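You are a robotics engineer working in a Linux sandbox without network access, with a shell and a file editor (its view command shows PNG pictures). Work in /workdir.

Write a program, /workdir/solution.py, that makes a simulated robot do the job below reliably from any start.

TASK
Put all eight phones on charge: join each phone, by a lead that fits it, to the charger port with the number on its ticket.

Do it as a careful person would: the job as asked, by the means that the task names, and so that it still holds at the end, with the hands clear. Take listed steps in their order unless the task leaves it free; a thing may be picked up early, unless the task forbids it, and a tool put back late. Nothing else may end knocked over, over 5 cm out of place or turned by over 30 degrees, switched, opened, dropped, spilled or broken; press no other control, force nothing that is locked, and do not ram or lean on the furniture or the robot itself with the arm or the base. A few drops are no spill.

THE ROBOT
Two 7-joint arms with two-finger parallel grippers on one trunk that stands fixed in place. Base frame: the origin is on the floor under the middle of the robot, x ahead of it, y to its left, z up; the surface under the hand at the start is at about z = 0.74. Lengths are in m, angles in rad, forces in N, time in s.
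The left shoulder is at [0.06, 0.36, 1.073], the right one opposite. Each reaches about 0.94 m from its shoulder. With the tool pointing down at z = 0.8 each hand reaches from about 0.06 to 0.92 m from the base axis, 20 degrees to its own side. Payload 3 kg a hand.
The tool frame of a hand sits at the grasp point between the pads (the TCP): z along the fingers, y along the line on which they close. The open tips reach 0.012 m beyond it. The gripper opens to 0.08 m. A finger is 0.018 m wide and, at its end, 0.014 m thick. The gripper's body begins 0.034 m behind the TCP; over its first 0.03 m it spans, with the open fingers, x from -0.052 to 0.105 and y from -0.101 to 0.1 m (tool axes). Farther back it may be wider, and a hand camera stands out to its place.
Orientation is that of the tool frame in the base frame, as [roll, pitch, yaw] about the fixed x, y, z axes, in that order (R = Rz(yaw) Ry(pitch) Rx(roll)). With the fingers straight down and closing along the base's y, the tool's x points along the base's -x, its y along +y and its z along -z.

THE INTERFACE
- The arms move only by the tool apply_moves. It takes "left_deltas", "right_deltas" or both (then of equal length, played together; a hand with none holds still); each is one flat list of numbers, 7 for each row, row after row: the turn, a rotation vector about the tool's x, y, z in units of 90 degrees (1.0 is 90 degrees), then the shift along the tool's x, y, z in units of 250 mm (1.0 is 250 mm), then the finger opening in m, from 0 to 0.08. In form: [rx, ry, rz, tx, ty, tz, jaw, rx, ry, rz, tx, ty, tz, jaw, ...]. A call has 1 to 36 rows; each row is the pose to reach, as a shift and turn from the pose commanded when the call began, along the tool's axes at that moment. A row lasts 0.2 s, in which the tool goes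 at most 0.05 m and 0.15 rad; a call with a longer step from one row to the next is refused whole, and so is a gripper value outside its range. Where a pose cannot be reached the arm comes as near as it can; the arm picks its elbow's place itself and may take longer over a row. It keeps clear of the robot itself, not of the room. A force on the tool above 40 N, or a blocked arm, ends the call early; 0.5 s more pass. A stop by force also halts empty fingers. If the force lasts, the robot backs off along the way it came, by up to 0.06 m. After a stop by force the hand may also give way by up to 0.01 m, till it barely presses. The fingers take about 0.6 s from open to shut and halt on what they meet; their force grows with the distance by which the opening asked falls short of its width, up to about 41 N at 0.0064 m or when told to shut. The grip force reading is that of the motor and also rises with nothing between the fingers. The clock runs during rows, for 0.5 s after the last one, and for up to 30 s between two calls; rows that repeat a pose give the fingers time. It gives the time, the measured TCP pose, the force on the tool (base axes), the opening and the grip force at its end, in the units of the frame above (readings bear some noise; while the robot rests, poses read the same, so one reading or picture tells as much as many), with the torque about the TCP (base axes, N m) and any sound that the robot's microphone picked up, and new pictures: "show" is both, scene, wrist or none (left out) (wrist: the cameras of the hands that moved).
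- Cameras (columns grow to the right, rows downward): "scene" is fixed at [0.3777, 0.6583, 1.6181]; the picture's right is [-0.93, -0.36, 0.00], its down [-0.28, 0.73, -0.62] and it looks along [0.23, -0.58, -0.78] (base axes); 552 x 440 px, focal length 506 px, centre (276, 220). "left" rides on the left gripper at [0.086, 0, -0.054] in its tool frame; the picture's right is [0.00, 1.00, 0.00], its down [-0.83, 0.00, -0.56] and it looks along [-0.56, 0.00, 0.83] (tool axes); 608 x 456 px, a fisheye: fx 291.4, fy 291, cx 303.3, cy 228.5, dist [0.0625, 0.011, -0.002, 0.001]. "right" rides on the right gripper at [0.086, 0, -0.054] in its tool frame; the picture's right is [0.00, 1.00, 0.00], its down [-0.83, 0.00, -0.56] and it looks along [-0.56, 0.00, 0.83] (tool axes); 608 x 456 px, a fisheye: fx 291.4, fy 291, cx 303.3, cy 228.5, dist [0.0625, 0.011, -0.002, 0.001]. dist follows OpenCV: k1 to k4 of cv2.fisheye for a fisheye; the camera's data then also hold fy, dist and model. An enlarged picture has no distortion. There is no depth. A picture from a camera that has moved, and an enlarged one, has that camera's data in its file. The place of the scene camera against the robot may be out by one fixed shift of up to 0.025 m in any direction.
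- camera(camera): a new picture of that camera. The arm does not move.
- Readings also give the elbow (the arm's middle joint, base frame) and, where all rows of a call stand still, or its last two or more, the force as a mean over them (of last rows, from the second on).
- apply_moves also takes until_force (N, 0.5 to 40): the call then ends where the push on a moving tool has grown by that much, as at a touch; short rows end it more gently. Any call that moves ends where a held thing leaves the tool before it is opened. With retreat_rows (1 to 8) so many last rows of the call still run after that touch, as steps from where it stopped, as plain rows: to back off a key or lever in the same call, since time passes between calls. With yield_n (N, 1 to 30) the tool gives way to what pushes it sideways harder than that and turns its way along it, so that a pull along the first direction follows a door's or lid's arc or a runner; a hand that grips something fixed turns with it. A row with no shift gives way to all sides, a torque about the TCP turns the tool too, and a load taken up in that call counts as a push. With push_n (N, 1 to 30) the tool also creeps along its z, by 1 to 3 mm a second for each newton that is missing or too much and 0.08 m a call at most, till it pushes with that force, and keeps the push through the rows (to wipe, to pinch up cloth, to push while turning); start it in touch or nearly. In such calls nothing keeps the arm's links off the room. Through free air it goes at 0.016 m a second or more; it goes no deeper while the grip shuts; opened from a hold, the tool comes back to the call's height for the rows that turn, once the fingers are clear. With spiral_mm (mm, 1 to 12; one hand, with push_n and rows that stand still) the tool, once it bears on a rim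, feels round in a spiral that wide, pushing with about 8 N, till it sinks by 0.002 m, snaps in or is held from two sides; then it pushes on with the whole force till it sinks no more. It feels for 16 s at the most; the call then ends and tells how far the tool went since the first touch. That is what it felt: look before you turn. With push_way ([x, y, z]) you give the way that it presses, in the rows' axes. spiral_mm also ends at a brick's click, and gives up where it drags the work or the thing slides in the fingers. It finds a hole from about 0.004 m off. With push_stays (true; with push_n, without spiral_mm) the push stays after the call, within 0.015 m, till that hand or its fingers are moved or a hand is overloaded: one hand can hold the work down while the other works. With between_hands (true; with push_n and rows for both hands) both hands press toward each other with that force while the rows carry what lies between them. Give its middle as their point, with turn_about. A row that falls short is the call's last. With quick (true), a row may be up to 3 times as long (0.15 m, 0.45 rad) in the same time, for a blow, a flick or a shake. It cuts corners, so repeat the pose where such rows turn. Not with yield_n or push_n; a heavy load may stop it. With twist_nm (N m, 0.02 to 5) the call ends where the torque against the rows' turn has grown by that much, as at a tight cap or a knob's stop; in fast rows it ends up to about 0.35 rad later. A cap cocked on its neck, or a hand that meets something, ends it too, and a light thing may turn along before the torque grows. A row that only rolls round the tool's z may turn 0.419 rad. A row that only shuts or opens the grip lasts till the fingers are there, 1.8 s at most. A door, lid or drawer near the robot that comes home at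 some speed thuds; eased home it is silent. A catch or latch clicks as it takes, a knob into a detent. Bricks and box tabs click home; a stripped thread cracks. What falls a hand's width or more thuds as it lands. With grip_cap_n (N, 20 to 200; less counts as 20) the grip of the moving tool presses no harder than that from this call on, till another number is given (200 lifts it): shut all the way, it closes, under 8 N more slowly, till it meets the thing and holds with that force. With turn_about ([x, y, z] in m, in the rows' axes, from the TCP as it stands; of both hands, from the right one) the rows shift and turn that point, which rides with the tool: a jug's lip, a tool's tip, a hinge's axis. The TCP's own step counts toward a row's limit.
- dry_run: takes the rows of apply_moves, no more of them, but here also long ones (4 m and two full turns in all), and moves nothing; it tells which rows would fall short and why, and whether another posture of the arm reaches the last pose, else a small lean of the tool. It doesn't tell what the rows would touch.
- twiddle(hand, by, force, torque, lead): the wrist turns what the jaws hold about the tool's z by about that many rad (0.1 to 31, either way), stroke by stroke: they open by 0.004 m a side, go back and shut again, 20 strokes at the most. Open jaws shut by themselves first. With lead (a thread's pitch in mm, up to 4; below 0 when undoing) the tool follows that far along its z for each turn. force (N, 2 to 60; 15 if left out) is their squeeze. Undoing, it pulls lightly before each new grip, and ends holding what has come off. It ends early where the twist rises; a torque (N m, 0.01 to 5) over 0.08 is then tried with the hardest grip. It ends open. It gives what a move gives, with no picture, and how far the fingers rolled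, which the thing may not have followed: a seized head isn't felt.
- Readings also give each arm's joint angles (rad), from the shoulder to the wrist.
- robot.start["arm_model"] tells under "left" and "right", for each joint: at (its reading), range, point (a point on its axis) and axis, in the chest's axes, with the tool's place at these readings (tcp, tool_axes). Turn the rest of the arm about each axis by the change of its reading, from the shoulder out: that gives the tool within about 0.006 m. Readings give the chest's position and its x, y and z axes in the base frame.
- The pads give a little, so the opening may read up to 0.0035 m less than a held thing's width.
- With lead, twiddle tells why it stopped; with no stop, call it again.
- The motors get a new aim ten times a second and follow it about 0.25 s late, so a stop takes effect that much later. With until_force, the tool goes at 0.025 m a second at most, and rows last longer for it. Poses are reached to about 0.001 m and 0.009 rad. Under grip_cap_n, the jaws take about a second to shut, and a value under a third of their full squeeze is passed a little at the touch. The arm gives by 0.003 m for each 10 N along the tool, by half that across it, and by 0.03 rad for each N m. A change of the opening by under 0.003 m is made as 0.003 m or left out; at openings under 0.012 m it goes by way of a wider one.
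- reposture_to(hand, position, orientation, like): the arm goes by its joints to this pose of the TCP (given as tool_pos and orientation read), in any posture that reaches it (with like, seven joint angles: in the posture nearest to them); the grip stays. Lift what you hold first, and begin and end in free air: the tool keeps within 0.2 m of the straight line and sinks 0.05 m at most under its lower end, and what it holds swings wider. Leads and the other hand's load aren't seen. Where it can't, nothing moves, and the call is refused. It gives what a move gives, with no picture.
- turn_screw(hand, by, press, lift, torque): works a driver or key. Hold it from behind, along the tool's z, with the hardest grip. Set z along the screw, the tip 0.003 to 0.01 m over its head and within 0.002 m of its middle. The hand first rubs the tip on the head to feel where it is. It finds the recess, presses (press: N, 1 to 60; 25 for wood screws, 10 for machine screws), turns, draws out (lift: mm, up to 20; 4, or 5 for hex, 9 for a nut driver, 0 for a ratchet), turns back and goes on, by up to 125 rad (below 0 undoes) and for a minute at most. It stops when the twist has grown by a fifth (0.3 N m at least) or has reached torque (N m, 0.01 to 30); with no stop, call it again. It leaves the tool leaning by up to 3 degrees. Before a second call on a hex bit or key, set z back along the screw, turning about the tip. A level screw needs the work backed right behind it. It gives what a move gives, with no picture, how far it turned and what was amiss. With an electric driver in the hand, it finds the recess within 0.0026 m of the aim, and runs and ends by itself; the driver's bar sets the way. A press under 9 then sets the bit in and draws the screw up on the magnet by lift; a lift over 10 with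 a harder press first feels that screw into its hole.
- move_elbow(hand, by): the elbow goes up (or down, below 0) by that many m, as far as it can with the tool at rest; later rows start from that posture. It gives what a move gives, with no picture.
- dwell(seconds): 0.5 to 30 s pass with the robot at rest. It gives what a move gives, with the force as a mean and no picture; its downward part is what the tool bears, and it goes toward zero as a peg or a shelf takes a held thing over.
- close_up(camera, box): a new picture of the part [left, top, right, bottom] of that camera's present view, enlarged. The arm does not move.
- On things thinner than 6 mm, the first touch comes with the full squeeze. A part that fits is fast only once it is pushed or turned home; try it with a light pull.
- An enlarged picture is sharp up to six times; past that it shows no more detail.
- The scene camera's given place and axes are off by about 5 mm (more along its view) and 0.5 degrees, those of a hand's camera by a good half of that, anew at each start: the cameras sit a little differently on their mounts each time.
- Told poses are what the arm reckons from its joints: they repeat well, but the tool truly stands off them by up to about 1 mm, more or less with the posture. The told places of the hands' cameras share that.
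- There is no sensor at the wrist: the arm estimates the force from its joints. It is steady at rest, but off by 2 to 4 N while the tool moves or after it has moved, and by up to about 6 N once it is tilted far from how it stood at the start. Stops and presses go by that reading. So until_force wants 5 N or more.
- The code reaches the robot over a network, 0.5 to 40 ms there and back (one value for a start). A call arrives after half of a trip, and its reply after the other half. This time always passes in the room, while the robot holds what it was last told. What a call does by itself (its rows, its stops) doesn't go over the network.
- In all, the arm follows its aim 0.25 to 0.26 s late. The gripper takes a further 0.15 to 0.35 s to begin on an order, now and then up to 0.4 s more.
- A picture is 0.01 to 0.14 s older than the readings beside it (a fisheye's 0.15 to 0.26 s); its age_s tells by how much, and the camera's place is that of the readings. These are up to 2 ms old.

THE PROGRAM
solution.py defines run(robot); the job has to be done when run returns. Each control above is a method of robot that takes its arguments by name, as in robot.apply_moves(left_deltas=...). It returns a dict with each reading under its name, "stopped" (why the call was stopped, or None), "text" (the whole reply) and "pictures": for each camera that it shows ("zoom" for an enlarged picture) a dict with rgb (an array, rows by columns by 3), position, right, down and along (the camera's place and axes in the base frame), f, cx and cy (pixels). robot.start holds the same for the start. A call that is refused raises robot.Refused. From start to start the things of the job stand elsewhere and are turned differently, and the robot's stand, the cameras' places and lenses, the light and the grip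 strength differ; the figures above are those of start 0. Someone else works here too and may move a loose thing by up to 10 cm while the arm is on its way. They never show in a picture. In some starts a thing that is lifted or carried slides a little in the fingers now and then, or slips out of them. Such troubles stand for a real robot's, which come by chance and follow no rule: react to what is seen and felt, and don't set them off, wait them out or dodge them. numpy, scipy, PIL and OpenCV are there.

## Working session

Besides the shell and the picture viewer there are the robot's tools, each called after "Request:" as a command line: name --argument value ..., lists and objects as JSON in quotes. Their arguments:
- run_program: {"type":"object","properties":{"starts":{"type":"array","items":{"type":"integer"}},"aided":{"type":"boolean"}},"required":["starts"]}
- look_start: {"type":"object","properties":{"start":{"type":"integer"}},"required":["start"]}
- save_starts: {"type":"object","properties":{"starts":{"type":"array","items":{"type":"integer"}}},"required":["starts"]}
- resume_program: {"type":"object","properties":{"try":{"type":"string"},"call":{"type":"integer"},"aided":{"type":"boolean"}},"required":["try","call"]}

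Start 0 reads:
time: 0.0
left_tool_pos: [0.6692, 0.1912, 1.1161]
left_orientation: [-3.142, 0.0, -3.141]
left_force: [0.0, 0.0, 0.0]
left_torque: [0.0, 0.0, 0.0]
left_width: 0.08
left_gripper_force: 0.0
left_joint angles: [0.192, 0.236, 0.089, 1.646, -0.021, 1.262, 0.284]
left_elbow: [0.209, 0.3242, 1.3611]
right_tool_pos: [0.5069, -0.3417, 1.1664]
right_orientation: [-3.142, -0.002, -3.14]
right_force: [0.0, 0.0, 0.0]
right_torque: [0.0, 0.0, 0.0]
right_width: 0.08
right_gripper_force: 0.0
right_joint angles: [0.056, -0.356, -0.014, 2.199, -0.005, 1.299, 0.044]
right_elbow: [0.028, -0.3629, 1.3979]
chest position: [-0.0001, -0.0, 1.0731]
chest axes: [[1.0, 0.0004, 0.0], [-0.0004, 1.0, 0.0], [0.0, 0.0, 1.0]]
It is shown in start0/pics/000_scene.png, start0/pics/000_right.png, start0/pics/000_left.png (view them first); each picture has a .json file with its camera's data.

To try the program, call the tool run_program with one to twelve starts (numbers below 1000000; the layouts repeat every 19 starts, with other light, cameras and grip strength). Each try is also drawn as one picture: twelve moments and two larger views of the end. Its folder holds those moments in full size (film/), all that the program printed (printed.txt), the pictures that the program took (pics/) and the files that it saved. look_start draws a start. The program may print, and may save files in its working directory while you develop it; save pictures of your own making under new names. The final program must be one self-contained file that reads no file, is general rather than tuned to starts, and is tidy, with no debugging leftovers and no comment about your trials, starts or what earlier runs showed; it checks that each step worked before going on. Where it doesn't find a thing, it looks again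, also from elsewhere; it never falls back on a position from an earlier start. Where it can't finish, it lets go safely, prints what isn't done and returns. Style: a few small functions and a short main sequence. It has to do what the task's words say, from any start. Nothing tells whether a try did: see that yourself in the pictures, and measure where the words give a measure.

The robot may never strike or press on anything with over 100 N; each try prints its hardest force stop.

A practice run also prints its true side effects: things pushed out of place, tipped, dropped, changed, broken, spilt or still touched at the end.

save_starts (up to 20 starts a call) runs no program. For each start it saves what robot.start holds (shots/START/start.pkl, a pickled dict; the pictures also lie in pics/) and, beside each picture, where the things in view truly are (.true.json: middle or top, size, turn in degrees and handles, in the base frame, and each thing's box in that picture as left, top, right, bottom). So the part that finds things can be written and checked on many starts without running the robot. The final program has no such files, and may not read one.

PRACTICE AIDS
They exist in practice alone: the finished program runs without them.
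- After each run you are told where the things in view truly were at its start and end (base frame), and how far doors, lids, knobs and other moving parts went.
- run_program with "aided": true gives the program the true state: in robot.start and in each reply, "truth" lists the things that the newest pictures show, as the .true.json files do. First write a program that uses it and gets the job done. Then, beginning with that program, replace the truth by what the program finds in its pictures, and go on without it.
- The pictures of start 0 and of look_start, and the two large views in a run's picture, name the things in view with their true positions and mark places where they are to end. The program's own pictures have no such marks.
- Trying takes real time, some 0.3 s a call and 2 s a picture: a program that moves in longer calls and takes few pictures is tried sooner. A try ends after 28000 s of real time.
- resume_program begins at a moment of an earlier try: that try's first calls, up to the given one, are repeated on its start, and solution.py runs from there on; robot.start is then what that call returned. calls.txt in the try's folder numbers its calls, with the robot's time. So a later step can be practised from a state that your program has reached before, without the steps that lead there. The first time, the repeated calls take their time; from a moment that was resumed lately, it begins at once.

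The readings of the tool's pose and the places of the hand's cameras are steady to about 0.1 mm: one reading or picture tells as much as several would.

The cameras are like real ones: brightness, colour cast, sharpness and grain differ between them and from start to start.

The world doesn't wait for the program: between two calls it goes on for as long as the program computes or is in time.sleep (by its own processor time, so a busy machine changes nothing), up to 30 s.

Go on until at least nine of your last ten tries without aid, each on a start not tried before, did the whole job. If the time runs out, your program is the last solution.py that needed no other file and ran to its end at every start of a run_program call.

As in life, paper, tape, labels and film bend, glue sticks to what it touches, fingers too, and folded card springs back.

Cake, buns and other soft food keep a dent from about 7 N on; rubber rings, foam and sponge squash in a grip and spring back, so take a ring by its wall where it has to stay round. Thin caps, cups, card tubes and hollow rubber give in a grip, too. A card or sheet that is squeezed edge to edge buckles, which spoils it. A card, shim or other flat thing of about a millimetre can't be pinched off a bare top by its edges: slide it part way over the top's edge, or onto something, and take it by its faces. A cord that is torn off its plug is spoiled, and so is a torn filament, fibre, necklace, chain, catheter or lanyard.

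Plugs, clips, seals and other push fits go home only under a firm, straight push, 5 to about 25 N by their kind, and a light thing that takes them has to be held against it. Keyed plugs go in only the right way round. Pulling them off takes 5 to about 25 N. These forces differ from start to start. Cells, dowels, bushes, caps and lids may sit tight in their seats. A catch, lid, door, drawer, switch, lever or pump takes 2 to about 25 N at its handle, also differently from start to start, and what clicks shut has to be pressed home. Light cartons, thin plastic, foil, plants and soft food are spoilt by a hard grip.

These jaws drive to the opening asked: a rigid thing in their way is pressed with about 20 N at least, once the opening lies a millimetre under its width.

```bash
cd /workdir; ls -laR . | head -50; cat start0/pics/*.json; nproc; free -g; python3 -V; pip list 2>/dev/null
```

```text
.:
total 16
drwxr-xr-x  4 agent agent 4096 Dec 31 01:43 .
drwxr-xr-x 22 root  root  4096 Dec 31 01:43 ..
drwxr-xr-x  2 agent agent 4096 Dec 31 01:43 pics
drwxr-xr-x  3 agent agent 4096 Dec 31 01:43 start0

./pics:
total 8
drwxr-xr-x 2 agent agent 4096 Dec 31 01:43 .
drwxr-xr-x 4 agent agent 4096 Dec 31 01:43 ..

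./start0:
total 12
drwxr-xr-x 3 agent agent 4096 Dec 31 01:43 .
drwxr-xr-x 4 agent agent 4096 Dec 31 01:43 ..
drwxr-xr-x 2 agent agent 4096 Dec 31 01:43 pics

./start0/pics:
total 1056
drwxr-xr-x 2 agent agent   4096 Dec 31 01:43 .
drwxr-xr-x 3 agent agent   4096 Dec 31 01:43 ..
-rw-r--r-- 1 agent agent    269 Jan  1  1970 000_left.json
-rw-r--r-- 1 agent agent 339111 Jan  1  1970 000_left.png
-rw-r--r-- 1 agent agent    270 Jan  1  1970 000_right.json
-rw-r--r-- 1 agent agent 325089 Jan  1  1970 000_right.png
-rw-r--r-- 1 agent agent    198 Jan  1  1970 000_scene.json
-rw-r--r-- 1 agent agent 391034 Jan  1  1970 000_scene.png
{"position": [0.5832, 0.1922, 1.1706], "right": [-0.0018, 1.0, -0.0003], "down": [0.8257, 0.0017, 0.5641], "along": [0.5641, 0.0007, -0.8257], "f": 291.4, "cx": 303.3, "cy": 228.5, "fy": 291.0, "dist": [0.0625, 0.011, -0.002, 0.001], "model": "fisheye", "age_s": 0.179}{"position": [0.4211, -0.3407, 1.2202], "right": [-0.0033, 1.0, -0.0004], "down": [0.8266, 0.0029, 0.5628], "along": [0.5628, 0.0015, -0.8266], "f": 291.4, "cx": 303.3, "cy": 228.5, "fy": 291.0, "dist": [0.0625, 0.011, -0.002, 0.001], "model": "fisheye", "age_s": 0.205}{"position": [0.3777, 0.6583, 1.6181], "right": [-0.932, -0.3624, 0.0], "down": [-0.2839, 0.7299, -0.6218], "along": [0.2254, -0.5796, -0.7831], "f": 505.6, "cx": 276.0, "cy": 220.0, "age_s": 0.037}2
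               total        used        free      shared  buff/cache   available
Mem:               3           0           3           0           0           3
Swap:              0           0           0
Python 3.13.15
```

View /workdir/start0/pics/000_scene.png

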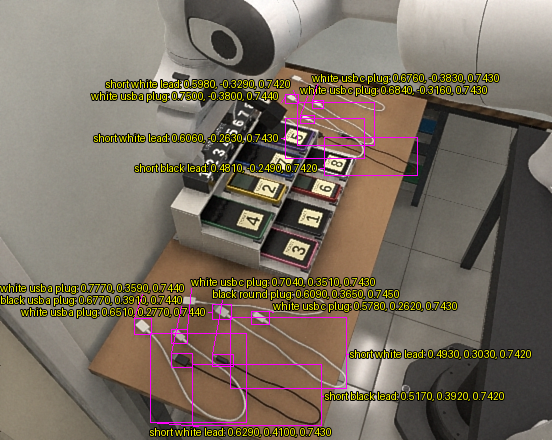

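View /workdir/start0/pics/000_right.png

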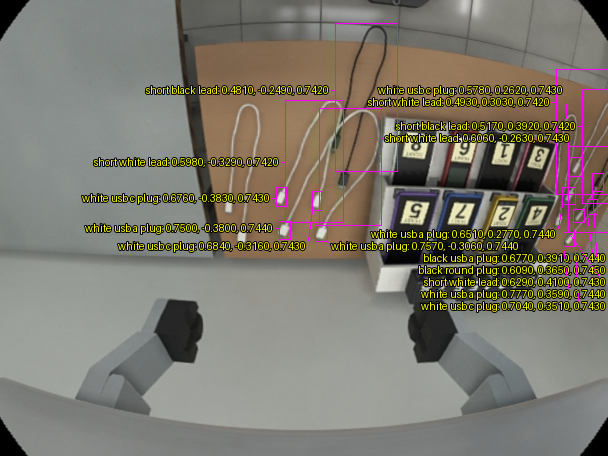

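View /workdir/start0/pics/000_left.png

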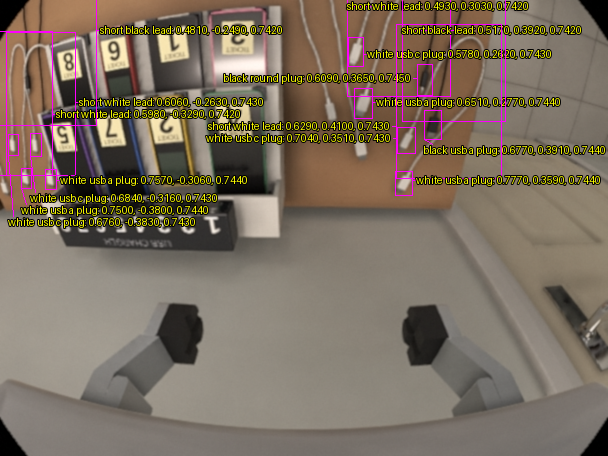

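Request:
save_starts --starts '[0,1,2,3,4,5,6,7,8,9,10,11,12,13,14,15,16,17,18]'

```text
shots/0: start.pkl, pics/000_scene.true.json, pics/000_right.true.json, pics/000_left.true.json
shots/1: start.pkl, pics/000_scene.true.json, pics/000_right.true.json, pics/000_left.true.json
shots/2: start.pkl, pics/000_scene.true.json, pics/000_right.true.json, pics/000_left.true.json
shots/3: start.pkl, pics/000_scene.true.json, pics/000_right.true.json, pics/000_left.true.json
shots/4: start.pkl, pics/000_scene.true.json, pics/000_right.true.json, pics/000_left.true.json
shots/5: start.pkl, pics/000_scene.true.json, pics/000_right.true.json, pics/000_left.true.json
shots/6: start.pkl, pics/000_scene.true.json, pics/000_right.true.json, pics/000_left.true.json
shots/7: start.pkl, pics/000_scene.true.json, pics/000_right.true.json, pics/000_left.true.json
shots/8: start.pkl, pics/000_scene.true.json, pics/000_right.true.json, pics/000_left.true.json
shots/9: start.pkl, pics/000_scene.true.json, pics/000_right.true.json, pics/000_left.true.json
shots/10: start.pkl, pics/000_scene.true.json, pics/000_right.true.json, pics/000_left.true.json
shots/11: start.pkl, pics/000_scene.true.json, pics/000_right.true.json, pics/000_left.true.json
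shots/12: start.pkl, pics/000_scene.true.json, pics/000_right.true.json, pics/000_left.true.json
shots/13: start.pkl, pics/000_scene.true.json, pics/000_right.true.json, pics/000_left.true.json
shots/14: start.pkl, pics/000_scene.true.json, pics/000_right.true.json, pics/000_left.true.json
shots/15: start.pkl, pics/000_scene.true.json, pics/000_right.true.json, pics/000_left.true.json
shots/16: start.pkl, pics/000_scene.true.json, pics/000_right.true.json, pics/000_left.true.json
shots/17: start.pkl, pics/000_scene.true.json, pics/000_right.true.json, pics/000_left.true.json
shots/18: start.pkl, pics/000_scene.true.json, pics/000_right.true.json, pics/000_left.true.json
```

```bash
cd /workdir; ls -R shots | head -40; python3 -c "
import numpy, scipy, cv2, PIL
print(numpy.__version__, scipy.__version__, cv2.__version__, PIL.__version__)
"; python3 -c "import matplotlib; print(matplotlib.__version__)"; python3 -c "import torch"; python3 -c "import sklearn"; python3 -c "import mujoco"; which gcc g++
```

```text
shots:
0
1
10
11
12
13
14
15
16
17
18
2
3
4
5
6
7
8
9

shots/0:
pics
start.pkl

shots/0/pics:
000_left.json
000_left.png
000_left.true.json
000_right.json
000_right.png
000_right.true.json
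000_scene.json
000_scene.png
000_scene.true.json

shots/1:
pics
start.pkl

2.3.5 1.16.1 4.12.0 12.3.0Traceback (most recent call last):
  File "<string>", line 1, in <module>
    import matplotlib; print(matplotlib.__version__)
    ^^^^^^^^^^^^^^^^^
ModuleNotFoundError: No module named 'matplotlib'
Traceback (most recent call last):
  File "<string>", line 1, in <module>
    import torch
ModuleNotFoundError: No module named 'torch'
Traceback (most recent call last):
  File "<string>", line 1, in <module>
    import sklearn
ModuleNotFoundError: No module named 'sklearn'
which: no gcc in (/usr/local/sbin:/usr/local/bin:/usr/sbin:/usr/bin:/sbin:/bin)
which: no g++ in (/usr/local/sbin:/usr/local/bin:/usr/sbin:/usr/bin:/sbin:/bin)
```

```bash
cd /workdir; cat shots/0/pics/000_scene.true.json; echo; cat shots/0/pics/000_left.true.json; echo; python3 -c "
import pickle
d=pickle.load(open('shots/0/start.pkl','rb'))
for k,v in d.items():
    if k=='pictures':
        for kk,vv in v.items(): print(kk,{a:(b if a!='rgb' else b.shape) for a,b in vv.items()})
    else: print(k,':',v)
"
```

```text
{"time_s": 0.0, "things": [{"name": "short white lead", "centre": [0.493, 0.303, 0.742], "corners": [[0.394, 0.315, 0.742], [0.631, 0.282, 0.744], [0.631, 0.282, 0.744], [0.399, 0.335, 0.742]], "top_z": 0.744, "box": [230, 317, 346, 388]}, {"name": "white usb a plug", "centre": [0.651, 0.277, 0.744], "size": [0.016, 0.008, 0.042], "yaw": -104.0, "tilt": 90, "foot_top_z": [0.74, 0.749], "box": [212, 304, 231, 319]}, {"name": "white usb c plug", "centre": [0.578, 0.262, 0.743], "size": [0.012, 0.007, 0.04], "yaw": -104.0, "tilt": 90, "foot_top_z": [0.74, 0.747], "box": [251, 311, 269, 324]}, {"name": "short white lead", "centre": [0.606, -0.263, 0.743], "corners": [[0.522, -0.264, 0.748], [0.737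, -0.3, 0.744], [0.737, -0.3, 0.744], [0.525, -0.224, 0.742]], "top_z": 0.748, "box": [285, 118, 364, 158]}, {"name": "white usb a plug", "centre": [0.757, -0.306, 0.744], "size": [0.016, 0.008, 0.042], "yaw": -107.0, "tilt": 90, "foot_top_z": [0.74, 0.748]}, {"name": "white usb c plug", "centre": [0.684, -0.316, 0.743], "size": [0.012, 0.007, 0.04], "yaw": -107.0, "tilt": 90, "foot_top_z": [0.74, 0.747], "box": [300, 115, 314, 123]}, {"name": "short black lead", "centre": [0.517, 0.392, 0.742], "corners": [[0.417, 0.388, 0.742], [0.657, 0.393, 0.744], [0.657, 0.393, 0.744], [0.419, 0.409, 0.742]], "top_z": 0.745, "box": [192, 364, 321, 425]}, {"name": "black usb a plug", "centre": [0.677, 0.391, 0.744], "size": [0.016, 0.008, 0.042], "yaw": -95.0, "tilt": 90, "foot_top_z": [0.74, 0.748], "box": [171, 353, 192, 367]}, {"name": "black round plug", "centre": [0.609, 0.365, 0.745], "size": [0.01, 0.01, 0.042], "yaw": -95.0, "tilt": 90, "foot_top_z": [0.74, 0.749], "box": [212, 354, 233, 366]}, {"name": "short white lead", "centre": [0.598, -0.329, 0.742], "corners": [[0.502, -0.302, 0.742], [0.731, -0.372, 0.744], [0.731, -0.372, 0.744], [0.511, -0.283, 0.742]], "top_z": 0.744, "box": [297, 102, 374, 145]}, {"name": "white usb a plug", "centre": [0.75, -0.38, 0.744], "size": [0.016, 0.008, 0.042], "yaw": -113.0, "tilt": 90, "foot_top_z": [0.74, 0.748], "box": [285, 94, 298, 103]}, {"name": "white usb c plug", "centre": [0.676, -0.383, 0.743], "size": [0.012, 0.007, 0.04], "yaw": -113.0, "tilt": 90, "foot_top_z": [0.74, 0.747], "box": [312, 100, 323, 108]}, {"name": "short white lead", "centre": [0.629, 0.41, 0.743], "corners": [[0.54, 0.422, 0.745], [0.758, 0.366, 0.744], [0.758, 0.366, 0.744], [0.55, 0.454, 0.742]], "top_z": 0.746, "box": [150, 333, 246, 422]}, {"name": "white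 usb a plug", "centre": [0.777, 0.359, 0.744], "size": [0.016, 0.008, 0.042], "yaw": -109.0, "tilt": 90, "foot_top_z": [0.74, 0.748], "box": [134, 318, 151, 334]}, {"name": "white usb c plug", "centre": [0.704, 0.351, 0.743], "size": [0.012, 0.007, 0.04], "yaw": -109.0, "tilt": 90, "foot_top_z": [0.74, 0.747], "box": [171, 329, 187, 343]}, {"name": "short black lead", "centre": [0.481, -0.249, 0.742], "corners": [[0.382, -0.24, 0.741], [0.62, -0.265, 0.744], [0.62, -0.265, 0.744], [0.386, -0.22, 0.742]], "top_z": 0.745, "box": [324, 137, 417, 175]}]}
{"time_s": 0.0, "things": [{"name": "short white lead", "centre": [0.493, 0.303, 0.742], "corners": [[0.394, 0.315, 0.742], [0.631, 0.282, 0.744], [0.631, 0.282, 0.744], [0.399, 0.335, 0.742]], "top_z": 0.744, "box": [347, -85, 450, 96]}, {"name": "white usb a plug", "centre": [0.651, 0.277, 0.744], "size": [0.016, 0.008, 0.042], "yaw": -104.0, "tilt": 90, "foot_top_z": [0.74, 0.749], "box": [354, 88, 372, 118]}, {"name": "white usb c plug", "centre": [0.578, 0.262, 0.743], "size": [0.012, 0.007, 0.04], "yaw": -104.0, "tilt": 90, "foot_top_z": [0.74, 0.747], "box": [348, 37, 363, 66]}, {"name": "short white lead", "centre": [0.606, -0.263, 0.743], "corners": [[0.522, -0.264, 0.748], [0.737, -0.3, 0.744], [0.737, -0.3, 0.744], [0.525, -0.224, 0.742]], "top_z": 0.748, "box": [6, 32, 75, 175]}, {"name": "white usb a plug", "centre": [0.757, -0.306, 0.744], "size": [0.016, 0.008, 0.042], "yaw": -107.0, "tilt": 90, "foot_top_z": [0.74, 0.748], "box": [45, 169, 56, 189]}, {"name": "white usb c plug", "centre": [0.684, -0.316, 0.743], "size": [0.012, 0.007, 0.04], "yaw": -107.0, "tilt": 90, "foot_top_z": [0.74, 0.747], "box": [30, 133, 41, 156]}, {"name": "short black lead", "centre": [0.517, 0.392, 0.742], "corners": [[0.417, 0.388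, 0.742], [0.657, 0.393, 0.744], [0.657, 0.393, 0.744], [0.419, 0.409, 0.742]], "top_z": 0.745, "box": [402, -63, 505, 121]}, {"name": "black usb a plug", "centre": [0.677, 0.391, 0.744], "size": [0.016, 0.008, 0.042], "yaw": -95.0, "tilt": 90, "foot_top_z": [0.74, 0.748], "box": [424, 110, 441, 139]}, {"name": "black round plug", "centre": [0.609, 0.365, 0.745], "size": [0.01, 0.01, 0.042], "yaw": -95.0, "tilt": 90, "foot_top_z": [0.74, 0.749], "box": [417, 64, 432, 95]}, {"name": "short white lead", "centre": [0.598, -0.329, 0.742], "corners": [[0.502, -0.302, 0.742], [0.731, -0.372, 0.744], [0.731, -0.372, 0.744], [0.511, -0.283, 0.742]], "top_z": 0.744, "box": [-10, 31, 52, 175]}, {"name": "white usb a plug", "centre": [0.75, -0.38, 0.744], "size": [0.016, 0.008, 0.042], "yaw": -113.0, "tilt": 90, "foot_top_z": [0.74, 0.748], "box": [21, 168, 31, 188]}, {"name": "white usb c plug", "centre": [0.676, -0.383, 0.743], "size": [0.012, 0.007, 0.04], "yaw": -113.0, "tilt": 90, "foot_top_z": [0.74, 0.747], "box": [8, 134, 18, 155]}, {"name": "short white lead", "centre": [0.629, 0.41, 0.743], "corners": [[0.54, 0.422, 0.745], [0.758, 0.366, 0.744], [0.758, 0.366, 0.744], [0.55, 0.454, 0.742]], "top_z": 0.746, "box": [396, 24, 501, 178]}, {"name": "white usb a plug", "centre": [0.777, 0.359, 0.744], "size": [0.016, 0.008, 0.042], "yaw": -109.0, "tilt": 90, "foot_top_z": [0.74, 0.748], "box": [395, 171, 412, 195]}, {"name": "white usb c plug", "centre": [0.704, 0.351, 0.743], "size": [0.012, 0.007, 0.04], "yaw": -109.0, "tilt": 90, "foot_top_z": [0.74, 0.747], "box": [397, 127, 415, 153]}, {"name": "short black lead", "centre": [0.481, -0.249, 0.742], "corners": [[0.382, -0.24, 0.741], [0.62, -0.265, 0.744], [0.62, -0.265, 0.744], [0.386, -0.22, 0.742]], "top_z": 0.745, "box":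 [-21, -63, 96, 125]}]}
stopped : None
text : time: 0.0
left_tool_pos: [0.6692, 0.1912, 1.1161]
left_orientation: [-3.142, 0.0, -3.141]
left_force: [0.0, 0.0, 0.0]
left_torque: [0.0, 0.0, 0.0]
left_width: 0.08
left_gripper_force: 0.0
left_joint angles: [0.192, 0.236, 0.089, 1.646, -0.021, 1.262, 0.284]
left_elbow: [0.209, 0.3242, 1.3611]
right_tool_pos: [0.5069, -0.3417, 1.1664]
right_orientation: [-3.142, -0.002, -3.14]
right_force: [0.0, 0.0, 0.0]
right_torque: [0.0, 0.0, 0.0]
right_width: 0.08
right_gripper_force: 0.0
right_joint angles: [0.056, -0.356, -0.014, 2.199, -0.005, 1.299, 0.044]
right_elbow: [0.028, -0.3629, 1.3979]
chest position: [-0.0001, -0.0, 1.0731]
chest axes: [[1.0, 0.0004, 0.0], [-0.0004, 1.0, 0.0], [0.0, 0.0, 1.0]]
time : 0.0
left_tool_pos : [0.6692, 0.1912, 1.1161]
left_orientation : [-3.142, 0.0, -3.141]
left_force : [0.0, 0.0, 0.0]
left_torque : [0.0, 0.0, 0.0]
left_width : 0.08
left_gripper_force : 0.0
left_joint angles : [0.192, 0.236, 0.089, 1.646, -0.021, 1.262, 0.284]
left_elbow : [0.209, 0.3242, 1.3611]
right_tool_pos : [0.5069, -0.3417, 1.1664]
right_orientation : [-3.142, -0.002, -3.14]
right_force : [0.0, 0.0, 0.0]
right_torque : [0.0, 0.0, 0.0]
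right_width : 0.08
right_gripper_force : 0.0
right_joint angles : [0.056, -0.356, -0.014, 2.199, -0.005, 1.299, 0.044]
right_elbow : [0.028, -0.3629, 1.3979]
chest position : [-0.0001, -0.0, 1.0731]
chest axes : [[1.0, 0.0004, 0.0], [-0.0004, 1.0, 0.0], [0.0, 0.0, 1.0]]
scene {'position': array([0.3777, 0.6583, 1.6181]), 'right': array([-0.932 , -0.3624,  0.    ]), 'down': array([-0.2839,  0.7299, -0.6218]), 'along': array([ 0.2254, -0.5796, -0.7831]), 'f': 505.6, 'cx': 276.0, 'cy': 220.0, 'age_s': 0.037, 'rgb': (440, 552, 3)}
right {'position': array([ 0.4211, -0.3407,  1.2202]), 'right': array([-3.3e-03,  1.0e+00, -4.0e-04]), 'down': array([0.8266, 0.0029, 0.5628]), 'along': array([ 0.5628,  0.0015, -0.8266]), 'f': 291.4, 'cx': 303.3, 'cy': 228.5, 'fy': 291.0, 'dist': array([ 0.0625,  0.011 , -0.002 ,  0.001 ]), 'model': 'fisheye', 'age_s': 0.205, 'rgb': (456, 608, 3)}
left {'position': array([0.5832, 0.1922, 1.1706]), 'right': array([-1.8e-03,  1.0e+00, -3.0e-04]), 'down': array([0.8257, 0.0017, 0.5641]), 'along': array([ 5.641e-01,  7.000e-04, -8.257e-01]), 'f': 291.4, 'cx': 303.3, 'cy': 228.5, 'fy': 291.0, 'dist': array([ 0.0625,  0.011 , -0.002 ,  0.001 ]), 'model': 'fisheye', 'age_s': 0.179, 'rgb': (456, 608, 3)}
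arm_model : {'left': {'at': [0.19181, 0.23475, 0.08849, 1.64585, -0.02164, 1.26187, 0.28466], 'range': [[-2.86234, 2.86234], [-1.72788, 1.72788], [-2.86234, 2.86234], [0.10472, 3.03687], [-2.86234, 2.86234], [-0.57596, 3.12414], [-3.64774, 2.07694]], 'point': [[0.06, 0.36, 0.0], [0.06, 0.36, 0.0], [0.1322, 0.346, 0.3073], [0.2092, 0.3236, 0.2882], [0.5849, 0.2156, 0.25], [0.5849, 0.2156, 0.25], [0.6694, 0.191, 0.1431]], 'axis': [[0.0, 0.0, -1.0], [0.1906, 0.9817, 0.0], [-0.2284, 0.0443, -0.9726], [0.2742, 0.9615, -0.0206], [-0.9144, 0.2673, 0.304], [0.2806, 0.9598, 0.0001], [0.0, -0.0001, 1.0]], 'slides': [False, False, False, False, False, False, False], 'tcp': [0.6694, 0.191, 0.043], 'tool_axes': [[-1.0, -0.0003, 0.0], [-0.0003, 1.0, 0.0001], [0.0, 0.0001, -1.0]]}, 'right': {'at': [0.05655, -0.3557, -0.01361, 2.19981, -0.00471, 1.29887, 0.04363], 'range': [[-2.86234, 2.86234], [-1.72788, 1.72788], [-2.86234, 2.86234], [0.10472, 3.03687], [-2.86234, 2.86234], [-0.57596, 3.12414], [-3.64774, 2.07694]], 'point': [[0.06, -0.36, 0.0], [0.06, -0.36, 0.0], [-0.0499, -0.3662, 0.2962], [0.0274, -0.363, 0.3249], [0.419, -0.3457, 0.3008], [0.419, -0.3457, 0.3008], [0.5068, -0.3418, 0.1936]], 'axis': [[0.0, 0.0, 1.0], [-0.0565, 0.9984, 0.0], [-0.3478, -0.0197, 0.9374], [-0.0437, 0.999, 0.0047], [0.9619, 0.0434, -0.2698], [-0.045, 0.999, 0.0001], [-0.0014, 0.0001, -1.0]], 'slides': [False, False, False, False, False, False, False], 'tcp': [0.5066, -0.3418, 0.0936], 'tool_axes': [[-1.0, -0.0015, 0.0014], [-0.0015, 1.0, 0.0001], [-0.0014, 0.0001, -1.0]]}}
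```

```bash
cd /workdir; mkdir -p view; python3 -c "
import cv2, numpy as np
ims=[cv2.imread(f'shots/{i}/pics/000_scene.png') for i in range(19)]
print([i.shape for i in ims])
for k in range(0,19,6):
    g=ims[k:k+6]
    g=[cv2.resize(i,(552,440)) for i in g]
    while len(g)<6: g.append(np.zeros_like(g[0]))
    cv2.imwrite(f'view/scenes{k}.png',np.vstack([np.hstack(g[:3]),np.hstack(g[3:])]))
"
```

```text
[(440, 552, 3), (440, 552, 3), (440, 552, 3), (440, 552, 3), (440, 552, 3), (440, 552, 3), (440, 552, 3), (440, 552, 3), (440, 552, 3), (440, 552, 3), (440, 552, 3), (440, 552, 3), (440, 552, 3), (440, 552, 3), (440, 552, 3), (440, 552, 3), (440, 552, 3), (440, 552, 3), (440, 552, 3)]
```

View /workdir/view/scenes0.png

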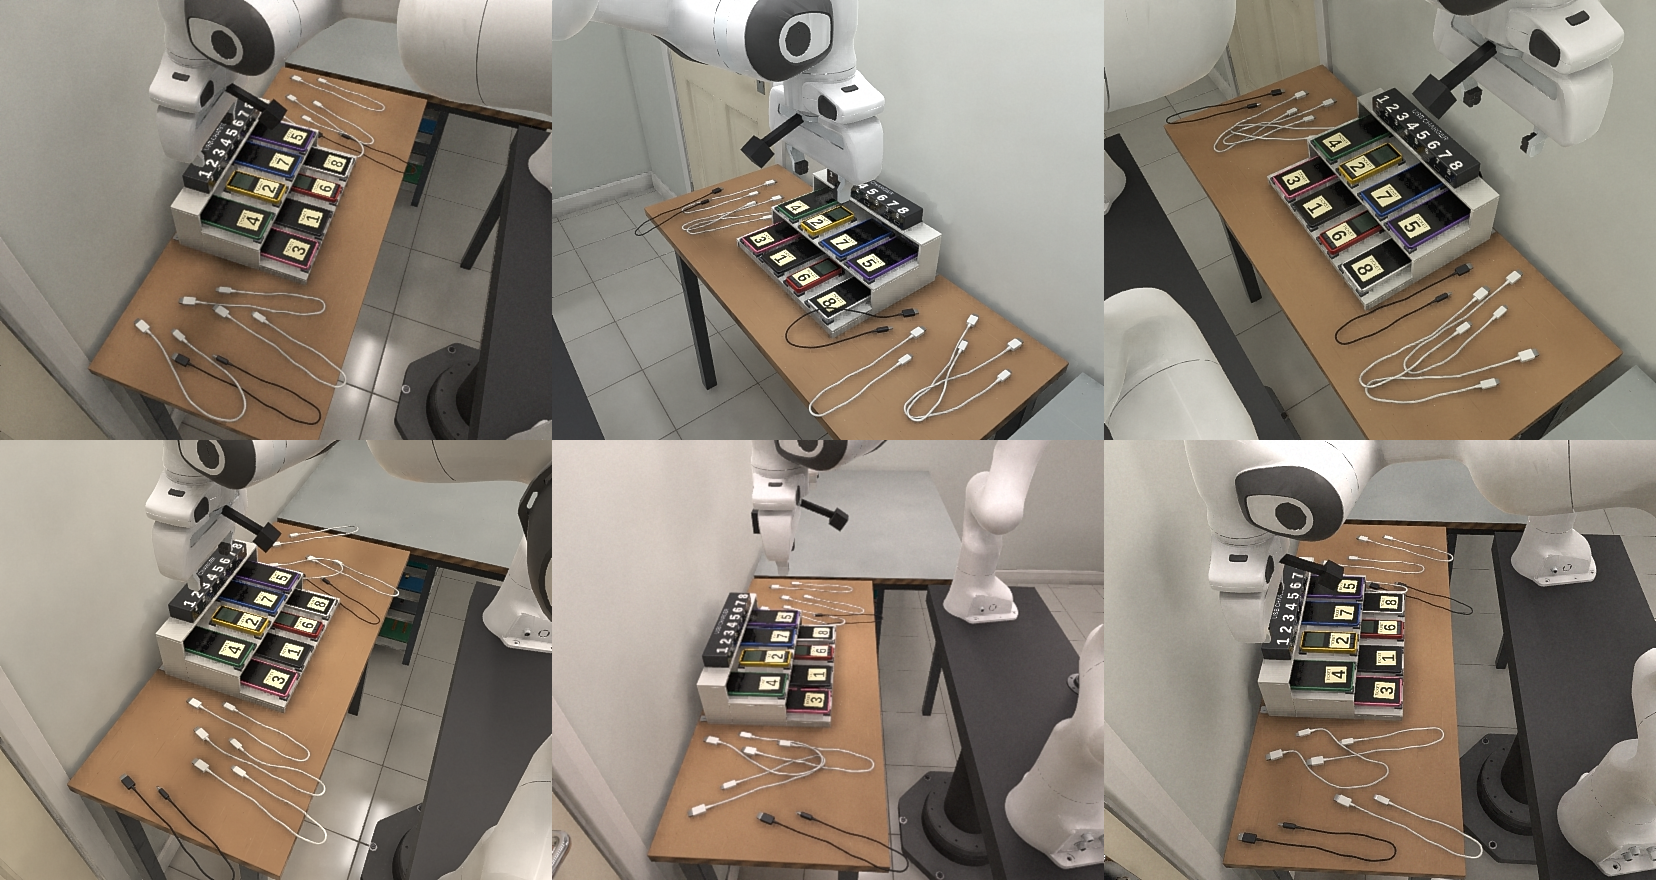

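View /workdir/view/scenes6.png

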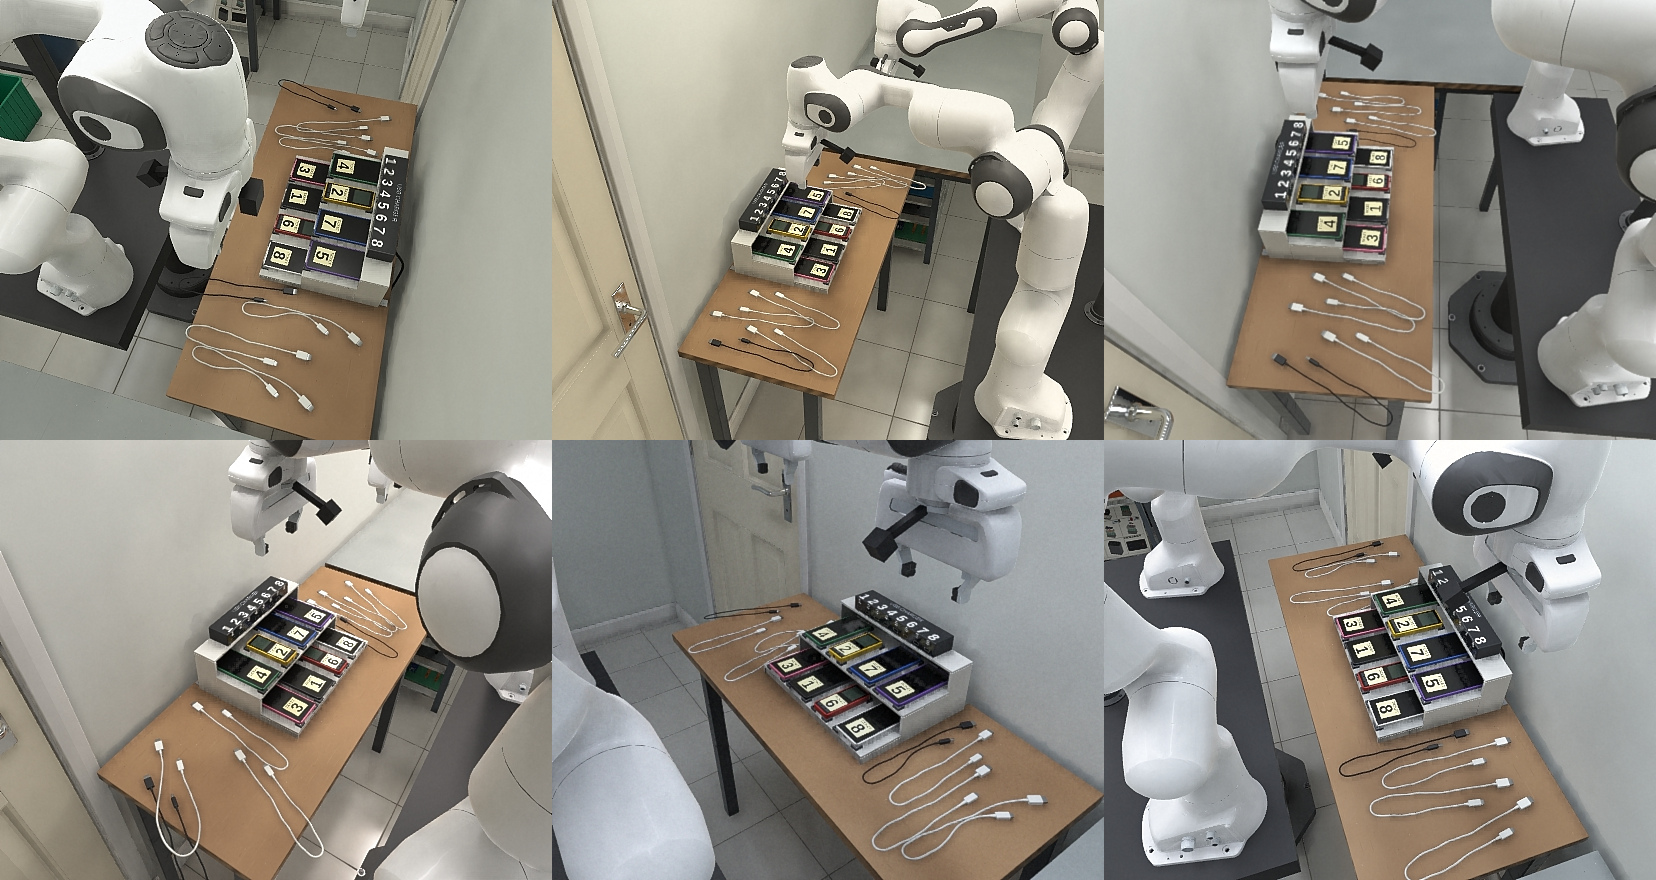

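```bash
cd /workdir; python3 -c "
import json,pickle
for i in range(19):
    T={}
    for c in ['scene','left','right']:
        for t in json.load(open(f'shots/{i}/pics/000_{c}.true.json'))['things']:
            T[(t['name'],tuple(t['centre']))]=t
    d=pickle.load(open(f'shots/{i}/start.pkl','rb'))
    print(i,d['left_tool_pos'],d['right_tool_pos'],d['chest position'],d['chest axes'][0])
    if i<4:
      for k,t in sorted(T.items(),key=lambda k:k[0][1][1]):
        if 'lead' in k[0]: continue
        print('   ',k,t.get('size'),t.get('yaw'),t.get('tilt'))
    else:
      import collections
      print('   ',dict(collections.Counter((k[0],tuple(t.get('size',[]))) for k,t in T.items())))
"
```

```text
0 [0.6692, 0.1912, 1.1161] [0.5069, -0.3417, 1.1664] [-0.0001, -0.0, 1.0731] [1.0, 0.0004, 0.0]
    ('white usb c plug', (0.676, -0.383, 0.743)) [0.012, 0.007, 0.04] -113.0 90
    ('white usb a plug', (0.75, -0.38, 0.744)) [0.016, 0.008, 0.042] -113.0 90
    ('white usb c plug', (0.684, -0.316, 0.743)) [0.012, 0.007, 0.04] -107.0 90
    ('white usb a plug', (0.757, -0.306, 0.744)) [0.016, 0.008, 0.042] -107.0 90
    ('white usb c plug', (0.578, 0.262, 0.743)) [0.012, 0.007, 0.04] -104.0 90
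    ('white usb a plug', (0.651, 0.277, 0.744)) [0.016, 0.008, 0.042] -104.0 90
    ('white usb c plug', (0.704, 0.351, 0.743)) [0.012, 0.007, 0.04] -109.0 90
    ('white usb a plug', (0.777, 0.359, 0.744)) [0.016, 0.008, 0.042] -109.0 90
    ('black round plug', (0.609, 0.365, 0.745)) [0.01, 0.01, 0.042] -95.0 90
    ('black usb a plug', (0.677, 0.391, 0.744)) [0.016, 0.008, 0.042] -95.0 90
1 [0.5945, 0.1635, 1.2128] [0.5144, -0.2545, 1.1274] [-0.0, -0.0001, 1.0729] [1.0, 0.0, 0.0]
    ('white usb c plug', (0.756, -0.463, 0.743)) [0.012, 0.007, 0.04] -89.0 90
    ('white usb a plug', (0.832, -0.431, 0.744)) [0.016, 0.008, 0.042] -92.0 90
    ('white usb c plug', (0.643, -0.332, 0.743)) [0.012, 0.007, 0.04] -89.0 90
    ('white usb a plug', (0.708, -0.3, 0.744)) [0.016, 0.008, 0.042] -89.0 90
    ('white usb a plug', (0.76, 0.283, 0.744)) [0.016, 0.008, 0.042] -98.0 90
    ('white usb c plug', (0.689, 0.3, 0.745)) [0.012, 0.007, 0.04] -85.0 88
    ('white usb c plug', (0.722, 0.344, 0.743)) [0.012, 0.007, 0.04] -96.0 90
    ('white usb a plug', (0.792, 0.368, 0.744)) [0.016, 0.008, 0.042] -96.0 90
    ('black round plug', (0.595, 0.384, 0.745)) [0.01, 0.01, 0.042] -84.0 87
    ('black usb a plug', (0.648, 0.421, 0.744)) [0.016, 0.008, 0.042] -82.0 90
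2 [0.59, 0.118, 1.1497] [0.4676, -0.3398, 1.2143] [0.0, 0.0001, 1.0731] [1.0, 0.0, 0.0]
    ('white usb c plug', (0.559, -0.345, 0.743)) [0.012, 0.007, 0.04] -82.0 90
    ('white usb c plug', (0.487, -0.333, 0.743)) [0.012, 0.007, 0.04] -88.0 90
    ('white usb a plug', (0.628, -0.305, 0.744)) [0.016, 0.008, 0.042] -85.0 90
    ('white usb a plug', (0.556, -0.298, 0.744)) [0.016, 0.008, 0.042] -83.0 90
    ('white usb c plug', (0.539, 0.29, 0.744)) [0.012, 0.007, 0.04] -95.0 86
    ('white usb a plug', (0.608, 0.315, 0.744)) [0.016, 0.008, 0.042] -93.0 90
    ('white usb c plug', (0.52, 0.335, 0.745)) [0.012, 0.007, 0.04] -81.0 85
    ('white usb a plug', (0.568, 0.379, 0.744)) [0.016, 0.008, 0.042] -90.0 90
    ('black round plug', (0.454, 0.406, 0.745)) [0.01, 0.01, 0.042] -105.0 90
    ('black usb a plug', (0.525, 0.42, 0.744)) [0.016, 0.008, 0.042] -105.0 90
3 [0.5717, 0.1608, 1.1206] [0.5193, -0.3875, 1.1841] [-0.0002, 0.0, 1.0728] [1.0, 0.0, 0.0]
    ('white usb c plug', (0.527, -0.427, 0.743)) [0.012, 0.007, 0.04] -106.0 90
    ('white usb a plug', (0.6, -0.415, 0.744)) [0.016, 0.008, 0.042] -106.0 90
    ('white usb c plug', (0.688, -0.35, 0.743)) [0.012, 0.007, 0.04] -61.0 90
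    ('white usb a plug', (0.73, -0.289, 0.744)) [0.016, 0.008, 0.042] -61.0 90
    ('white usb c plug', (0.527, 0.219, 0.743)) [0.012, 0.007, 0.04] -112.0 90
    ('white usb a plug', (0.601, 0.223, 0.744)) [0.016, 0.008, 0.042] -112.0 90
    ('white usb c plug', (0.495, 0.271, 0.743)) [0.012, 0.007, 0.04] -103.0 90
    ('white usb a plug', (0.567, 0.287, 0.744)) [0.016, 0.008, 0.042] -103.0 90
    ('black round plug', (0.602, 0.364, 0.745)) [0.01, 0.01, 0.042] -112.0 90
    ('black usb a plug', (0.674, 0.369, 0.744)) [0.016, 0.008, 0.042] -112.0 90
4 [0.5514, 0.096, 1.1319] [0.536, -0.3612, 1.1279] [-0.0, -0.0001, 1.073] [1.0, 0.0, 0.0]
    {('short white lead', ()): 4, ('white usb a plug', (0.016, 0.008, 0.042)): 4, ('white usb c plug', (0.012, 0.007, 0.04)): 4, ('short black lead', ()): 2, ('black usb a plug', (0.016, 0.008, 0.042)): 1, ('black round plug', (0.01, 0.01, 0.042)): 1}
5 [0.6197, 0.22, 1.1297] [0.4228, -0.293, 1.1297] [0.0001, -0.0002, 1.073] [1.0, 0.0004, 0.0]
    {('short white lead', ()): 4, ('white usb a plug', (0.016, 0.008, 0.042)): 4, ('white usb c plug', (0.012, 0.007, 0.04)): 4, ('short black lead', ()): 2, ('black usb a plug', (0.016, 0.008, 0.042)): 1, ('black round plug', (0.01, 0.01, 0.042)): 1}
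6 [0.5244, 0.0964, 1.2153] [0.4236, -0.3646, 1.1901] [0.0001, -0.0001, 1.0729] [1.0, 0.0004, 0.0]
    {('short white lead', ()): 4, ('white usb a plug', (0.016, 0.008, 0.042)): 4, ('white usb c plug', (0.012, 0.007, 0.04)): 4, ('short black lead', ()): 2, ('black usb a plug', (0.016, 0.008, 0.042)): 1, ('black round plug', (0.01, 0.01, 0.042)): 1}
7 [0.6115, 0.1693, 1.1671] [0.5502, -0.3658, 1.1243] [0.0001, -0.0, 1.0731] [1.0, 0.0004, 0.0]
    {('short white lead', ()): 4, ('white usb a plug', (0.016, 0.008, 0.042)): 4, ('white usb c plug', (0.012, 0.007, 0.04)): 4, ('short black lead', ()): 2, ('black usb a plug', (0.016, 0.008, 0.042)): 1, ('black round plug', (0.01, 0.01, 0.042)): 1}
8 [0.5907, 0.1027, 1.2073] [0.5079, -0.3663, 1.1902] [-0.0, 0.0, 1.073] [1.0, 0.0004, 0.0]
    {('short white lead', ()): 4, ('white usb a plug', (0.016, 0.008, 0.042)): 4, ('white usb c plug', (0.012, 0.007, 0.04)): 4, ('short black lead', ()): 2, ('black usb a plug', (0.016, 0.008, 0.042)): 1, ('black round plug', (0.01, 0.01, 0.042)): 1}
9 [0.5116, 0.0632, 1.1874] [0.4407, -0.2734, 1.1709] [-0.0, -0.0001, 1.073] [1.0, 0.0004, 0.0]
    {('short white lead', ()): 4, ('white usb a plug', (0.016, 0.008, 0.042)): 4, ('white usb c plug', (0.012, 0.007, 0.04)): 4, ('short black lead', ()): 2, ('black usb a plug', (0.016, 0.008, 0.042)): 1, ('black round plug', (0.01, 0.01, 0.042)): 1}
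10 [0.506, 0.1126, 1.2054] [0.483, -0.3224, 1.1606] [0.0001, -0.0001, 1.073] [1.0, 0.0004, 0.0]
    {('short white lead', ()): 4, ('white usb a plug', (0.016, 0.008, 0.042)): 4, ('white usb c plug', (0.012, 0.007, 0.04)): 4, ('short black lead', ()): 2, ('black usb a plug', (0.016, 0.008, 0.042)): 1, ('black round plug', (0.01, 0.01, 0.042)): 1}
11 [0.5737, 0.0138, 1.116] [0.5173, -0.4244, 1.168] [0.0, -0.0001, 1.0729] [1.0, 0.0, 0.0]
    {('short white lead', ()): 4, ('white usb a plug', (0.016, 0.008, 0.042)): 4, ('white usb c plug', (0.012, 0.007, 0.04)): 4, ('short black lead', ()): 2, ('black usb a plug', (0.016, 0.008, 0.042)): 1, ('black round plug', (0.01, 0.01, 0.042)): 1}
12 [0.484, 0.0292, 1.1725] [0.4197, -0.424, 1.2037] [0.0001, -0.0001, 1.073] [1.0, 0.0004, 0.0]
    {('short white lead', ()): 4, ('white usb a plug', (0.016, 0.008, 0.042)): 4, ('white usb c plug', (0.012, 0.007, 0.04)): 4, ('short black lead', ()): 2, ('black usb a plug', (0.016, 0.008, 0.042)): 1, ('black round plug', (0.01, 0.01, 0.042)): 1}
13 [0.5037, 0.2045, 1.1879] [0.4921, -0.2448, 1.2124] [-0.0002, -0.0, 1.0729] [1.0, 0.0004, 0.0]
    {('short white lead', ()): 4, ('white usb a plug', (0.016, 0.008, 0.042)): 4, ('white usb c plug', (0.012, 0.007, 0.04)): 4, ('short black lead', ()): 2, ('black usb a plug', (0.016, 0.008, 0.042)): 1, ('black round plug', (0.01, 0.01, 0.042)): 1}
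14 [0.5918, 0.173, 1.1882] [0.5141, -0.3194, 1.2185] [0.0003, -0.0, 1.0729] [1.0, 0.0, 0.0]
    {('short white lead', ()): 4, ('white usb a plug', (0.016, 0.008, 0.042)): 4, ('white usb c plug', (0.012, 0.007, 0.04)): 4, ('short black lead', ()): 2, ('black usb a plug', (0.016, 0.008, 0.042)): 1, ('black round plug', (0.01, 0.01, 0.042)): 1}
15 [0.6357, 0.1589, 1.1393] [0.602, -0.2701, 1.173] [-0.0, 0.0001, 1.073] [1.0, 0.0, 0.0]
    {('short white lead', ()): 4, ('white usb a plug', (0.016, 0.008, 0.042)): 4, ('white usb c plug', (0.012, 0.007, 0.04)): 4, ('short black lead', ()): 2, ('black usb a plug', (0.016, 0.008, 0.042)): 1, ('black round plug', (0.01, 0.01, 0.042)): 1}
16 [0.5616, 0.0793, 1.2148] [0.5027, -0.4656, 1.1425] [-0.0001, 0.0, 1.073] [1.0, 0.0, 0.0]
    {('short white lead', ()): 4, ('white usb a plug', (0.016, 0.008, 0.042)): 4, ('white usb c plug', (0.012, 0.007, 0.04)): 4, ('short black lead', ()): 2, ('black usb a plug', (0.016, 0.008, 0.042)): 1, ('black round plug', (0.01, 0.01, 0.042)): 1}
17 [0.6125, 0.2068, 1.1399] [0.4939, -0.2531, 1.1498] [0.0, -0.0001, 1.0731] [1.0, 0.0004, 0.0]
    {('short white lead', ()): 4, ('white usb a plug', (0.016, 0.008, 0.042)): 4, ('white usb c plug', (0.012, 0.007, 0.04)): 4, ('short black lead', ()): 2, ('black usb a plug', (0.016, 0.008, 0.042)): 1, ('black round plug', (0.01, 0.01, 0.042)): 1}
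18 [0.5006, 0.154, 1.2182] [0.5798, -0.2714, 1.1993] [0.0002, -0.0, 1.073] [1.0, 0.0, 0.0]
    {('short white lead', ()): 4, ('white usb a plug', (0.016, 0.008, 0.042)): 4, ('white usb c plug', (0.012, 0.007, 0.04)): 4, ('short black lead', ()): 2, ('black usb a plug', (0.016, 0.008, 0.042)): 1, ('black round plug', (0.01, 0.01, 0.042)): 1}
```

```bash
cd /workdir; cat > solution.py <<'EOF'
import numpy as np, cv2, pickle, json
from scipy.spatial.transform import Rotation as Rot

def pose(r, h):
    return np.array(r[h+'_tool_pos']), Rot.from_euler('xyz', r[h+'_orientation']).as_matrix()

def R_of(yaw=0, pitch=0):
    # pitch>0: fingers lean toward +x
    return Rot.from_euler('z', yaw).as_matrix() @ Rot.from_euler('y', -pitch).as_matrix() @ np.diag([-1.,1,-1])

class H:
    def __init__(s, robot, h):
        s.robot, s.h = robot, h
        s.p, s.R = pose(robot.start, h); s.jaw=0.08
    def go(s, p, R=None, jaw=None, **kw):
        p=np.array(p,float); R = s.R if R is None else R; jaw = s.jaw if jaw is None else jaw
        d = s.R.T@(p-s.p); rv = Rot.from_matrix(s.R.T@R).as_rotvec()
        n = int(max(1, np.ceil(np.linalg.norm(d)/0.04), np.ceil(np.linalg.norm(rv)/0.13)))
        rows=[]
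        for i in range(1,n+1):
            rows += list(rv*i/n/(np.pi/2))+list(d*i/n/0.25)+[jaw]
        r = s.robot.apply_moves(**{s.h+'_deltas':[float(x) for x in rows]}, **kw)
        s.p, s.R, s.jaw = p, R, jaw
        return r

def run(robot):
    print(json.dumps(robot.start.get('truth')))
    L=H(robot,'left'); Rr=H(robot,'right')
    r=L.go([0.5,0.35,1.1]); print(r['text'])
    r=robot.close_up(camera='scene', box=[160,90,360,290]); print(r['text']); print(json.dumps(r.get('truth')))
    r=L.go([0.55,0.02,1.0], R_of(0,0), show='wrist'); print(r['text']); print(json.dumps(r.get('truth')))
    r=L.go([0.45,0.02,0.9], R_of(0,0.6), show='wrist'); print(r['text']); print(json.dumps(r.get('truth')))
    r=robot.close_up(camera='left', box=[150,100,450,325]); print(r['text'])
    r=L.go([0.43,0.02,0.8], R_of(0,0.8), show='wrist'); print(r['text']); print(json.dumps(r.get('truth')))
    r=robot.close_up(camera='left', box=[150,100,300,215]); print(r['text'])
    r=robot.close_up(camera='left', box=[300,100,450,215]); print(r['text'])
    r=robot.close_up(camera='left', box=[150,200,300,315]); print(r['text'])
    r=robot.close_up(camera='left', box=[300,200,450,315]); print(r['text'])
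    r=L.go([0.45,0.02,1.0], R_of(0,0))
    r=L.go([0.65,0.32,0.9], R_of(0,-0.4), show='wrist'); print(r['text']); print(json.dumps(r.get('truth')))
    r=Rr.go([0.65,-0.32,0.9], R_of(0,-0.4), show='wrist'); print(r['text']); print(json.dumps(r.get('truth')))
    print({k:(v if k!='pictures' else {a:list(b) for a,b in v.items()}) for k,v in r.items()})
EOF
```

```text
(no output)
```

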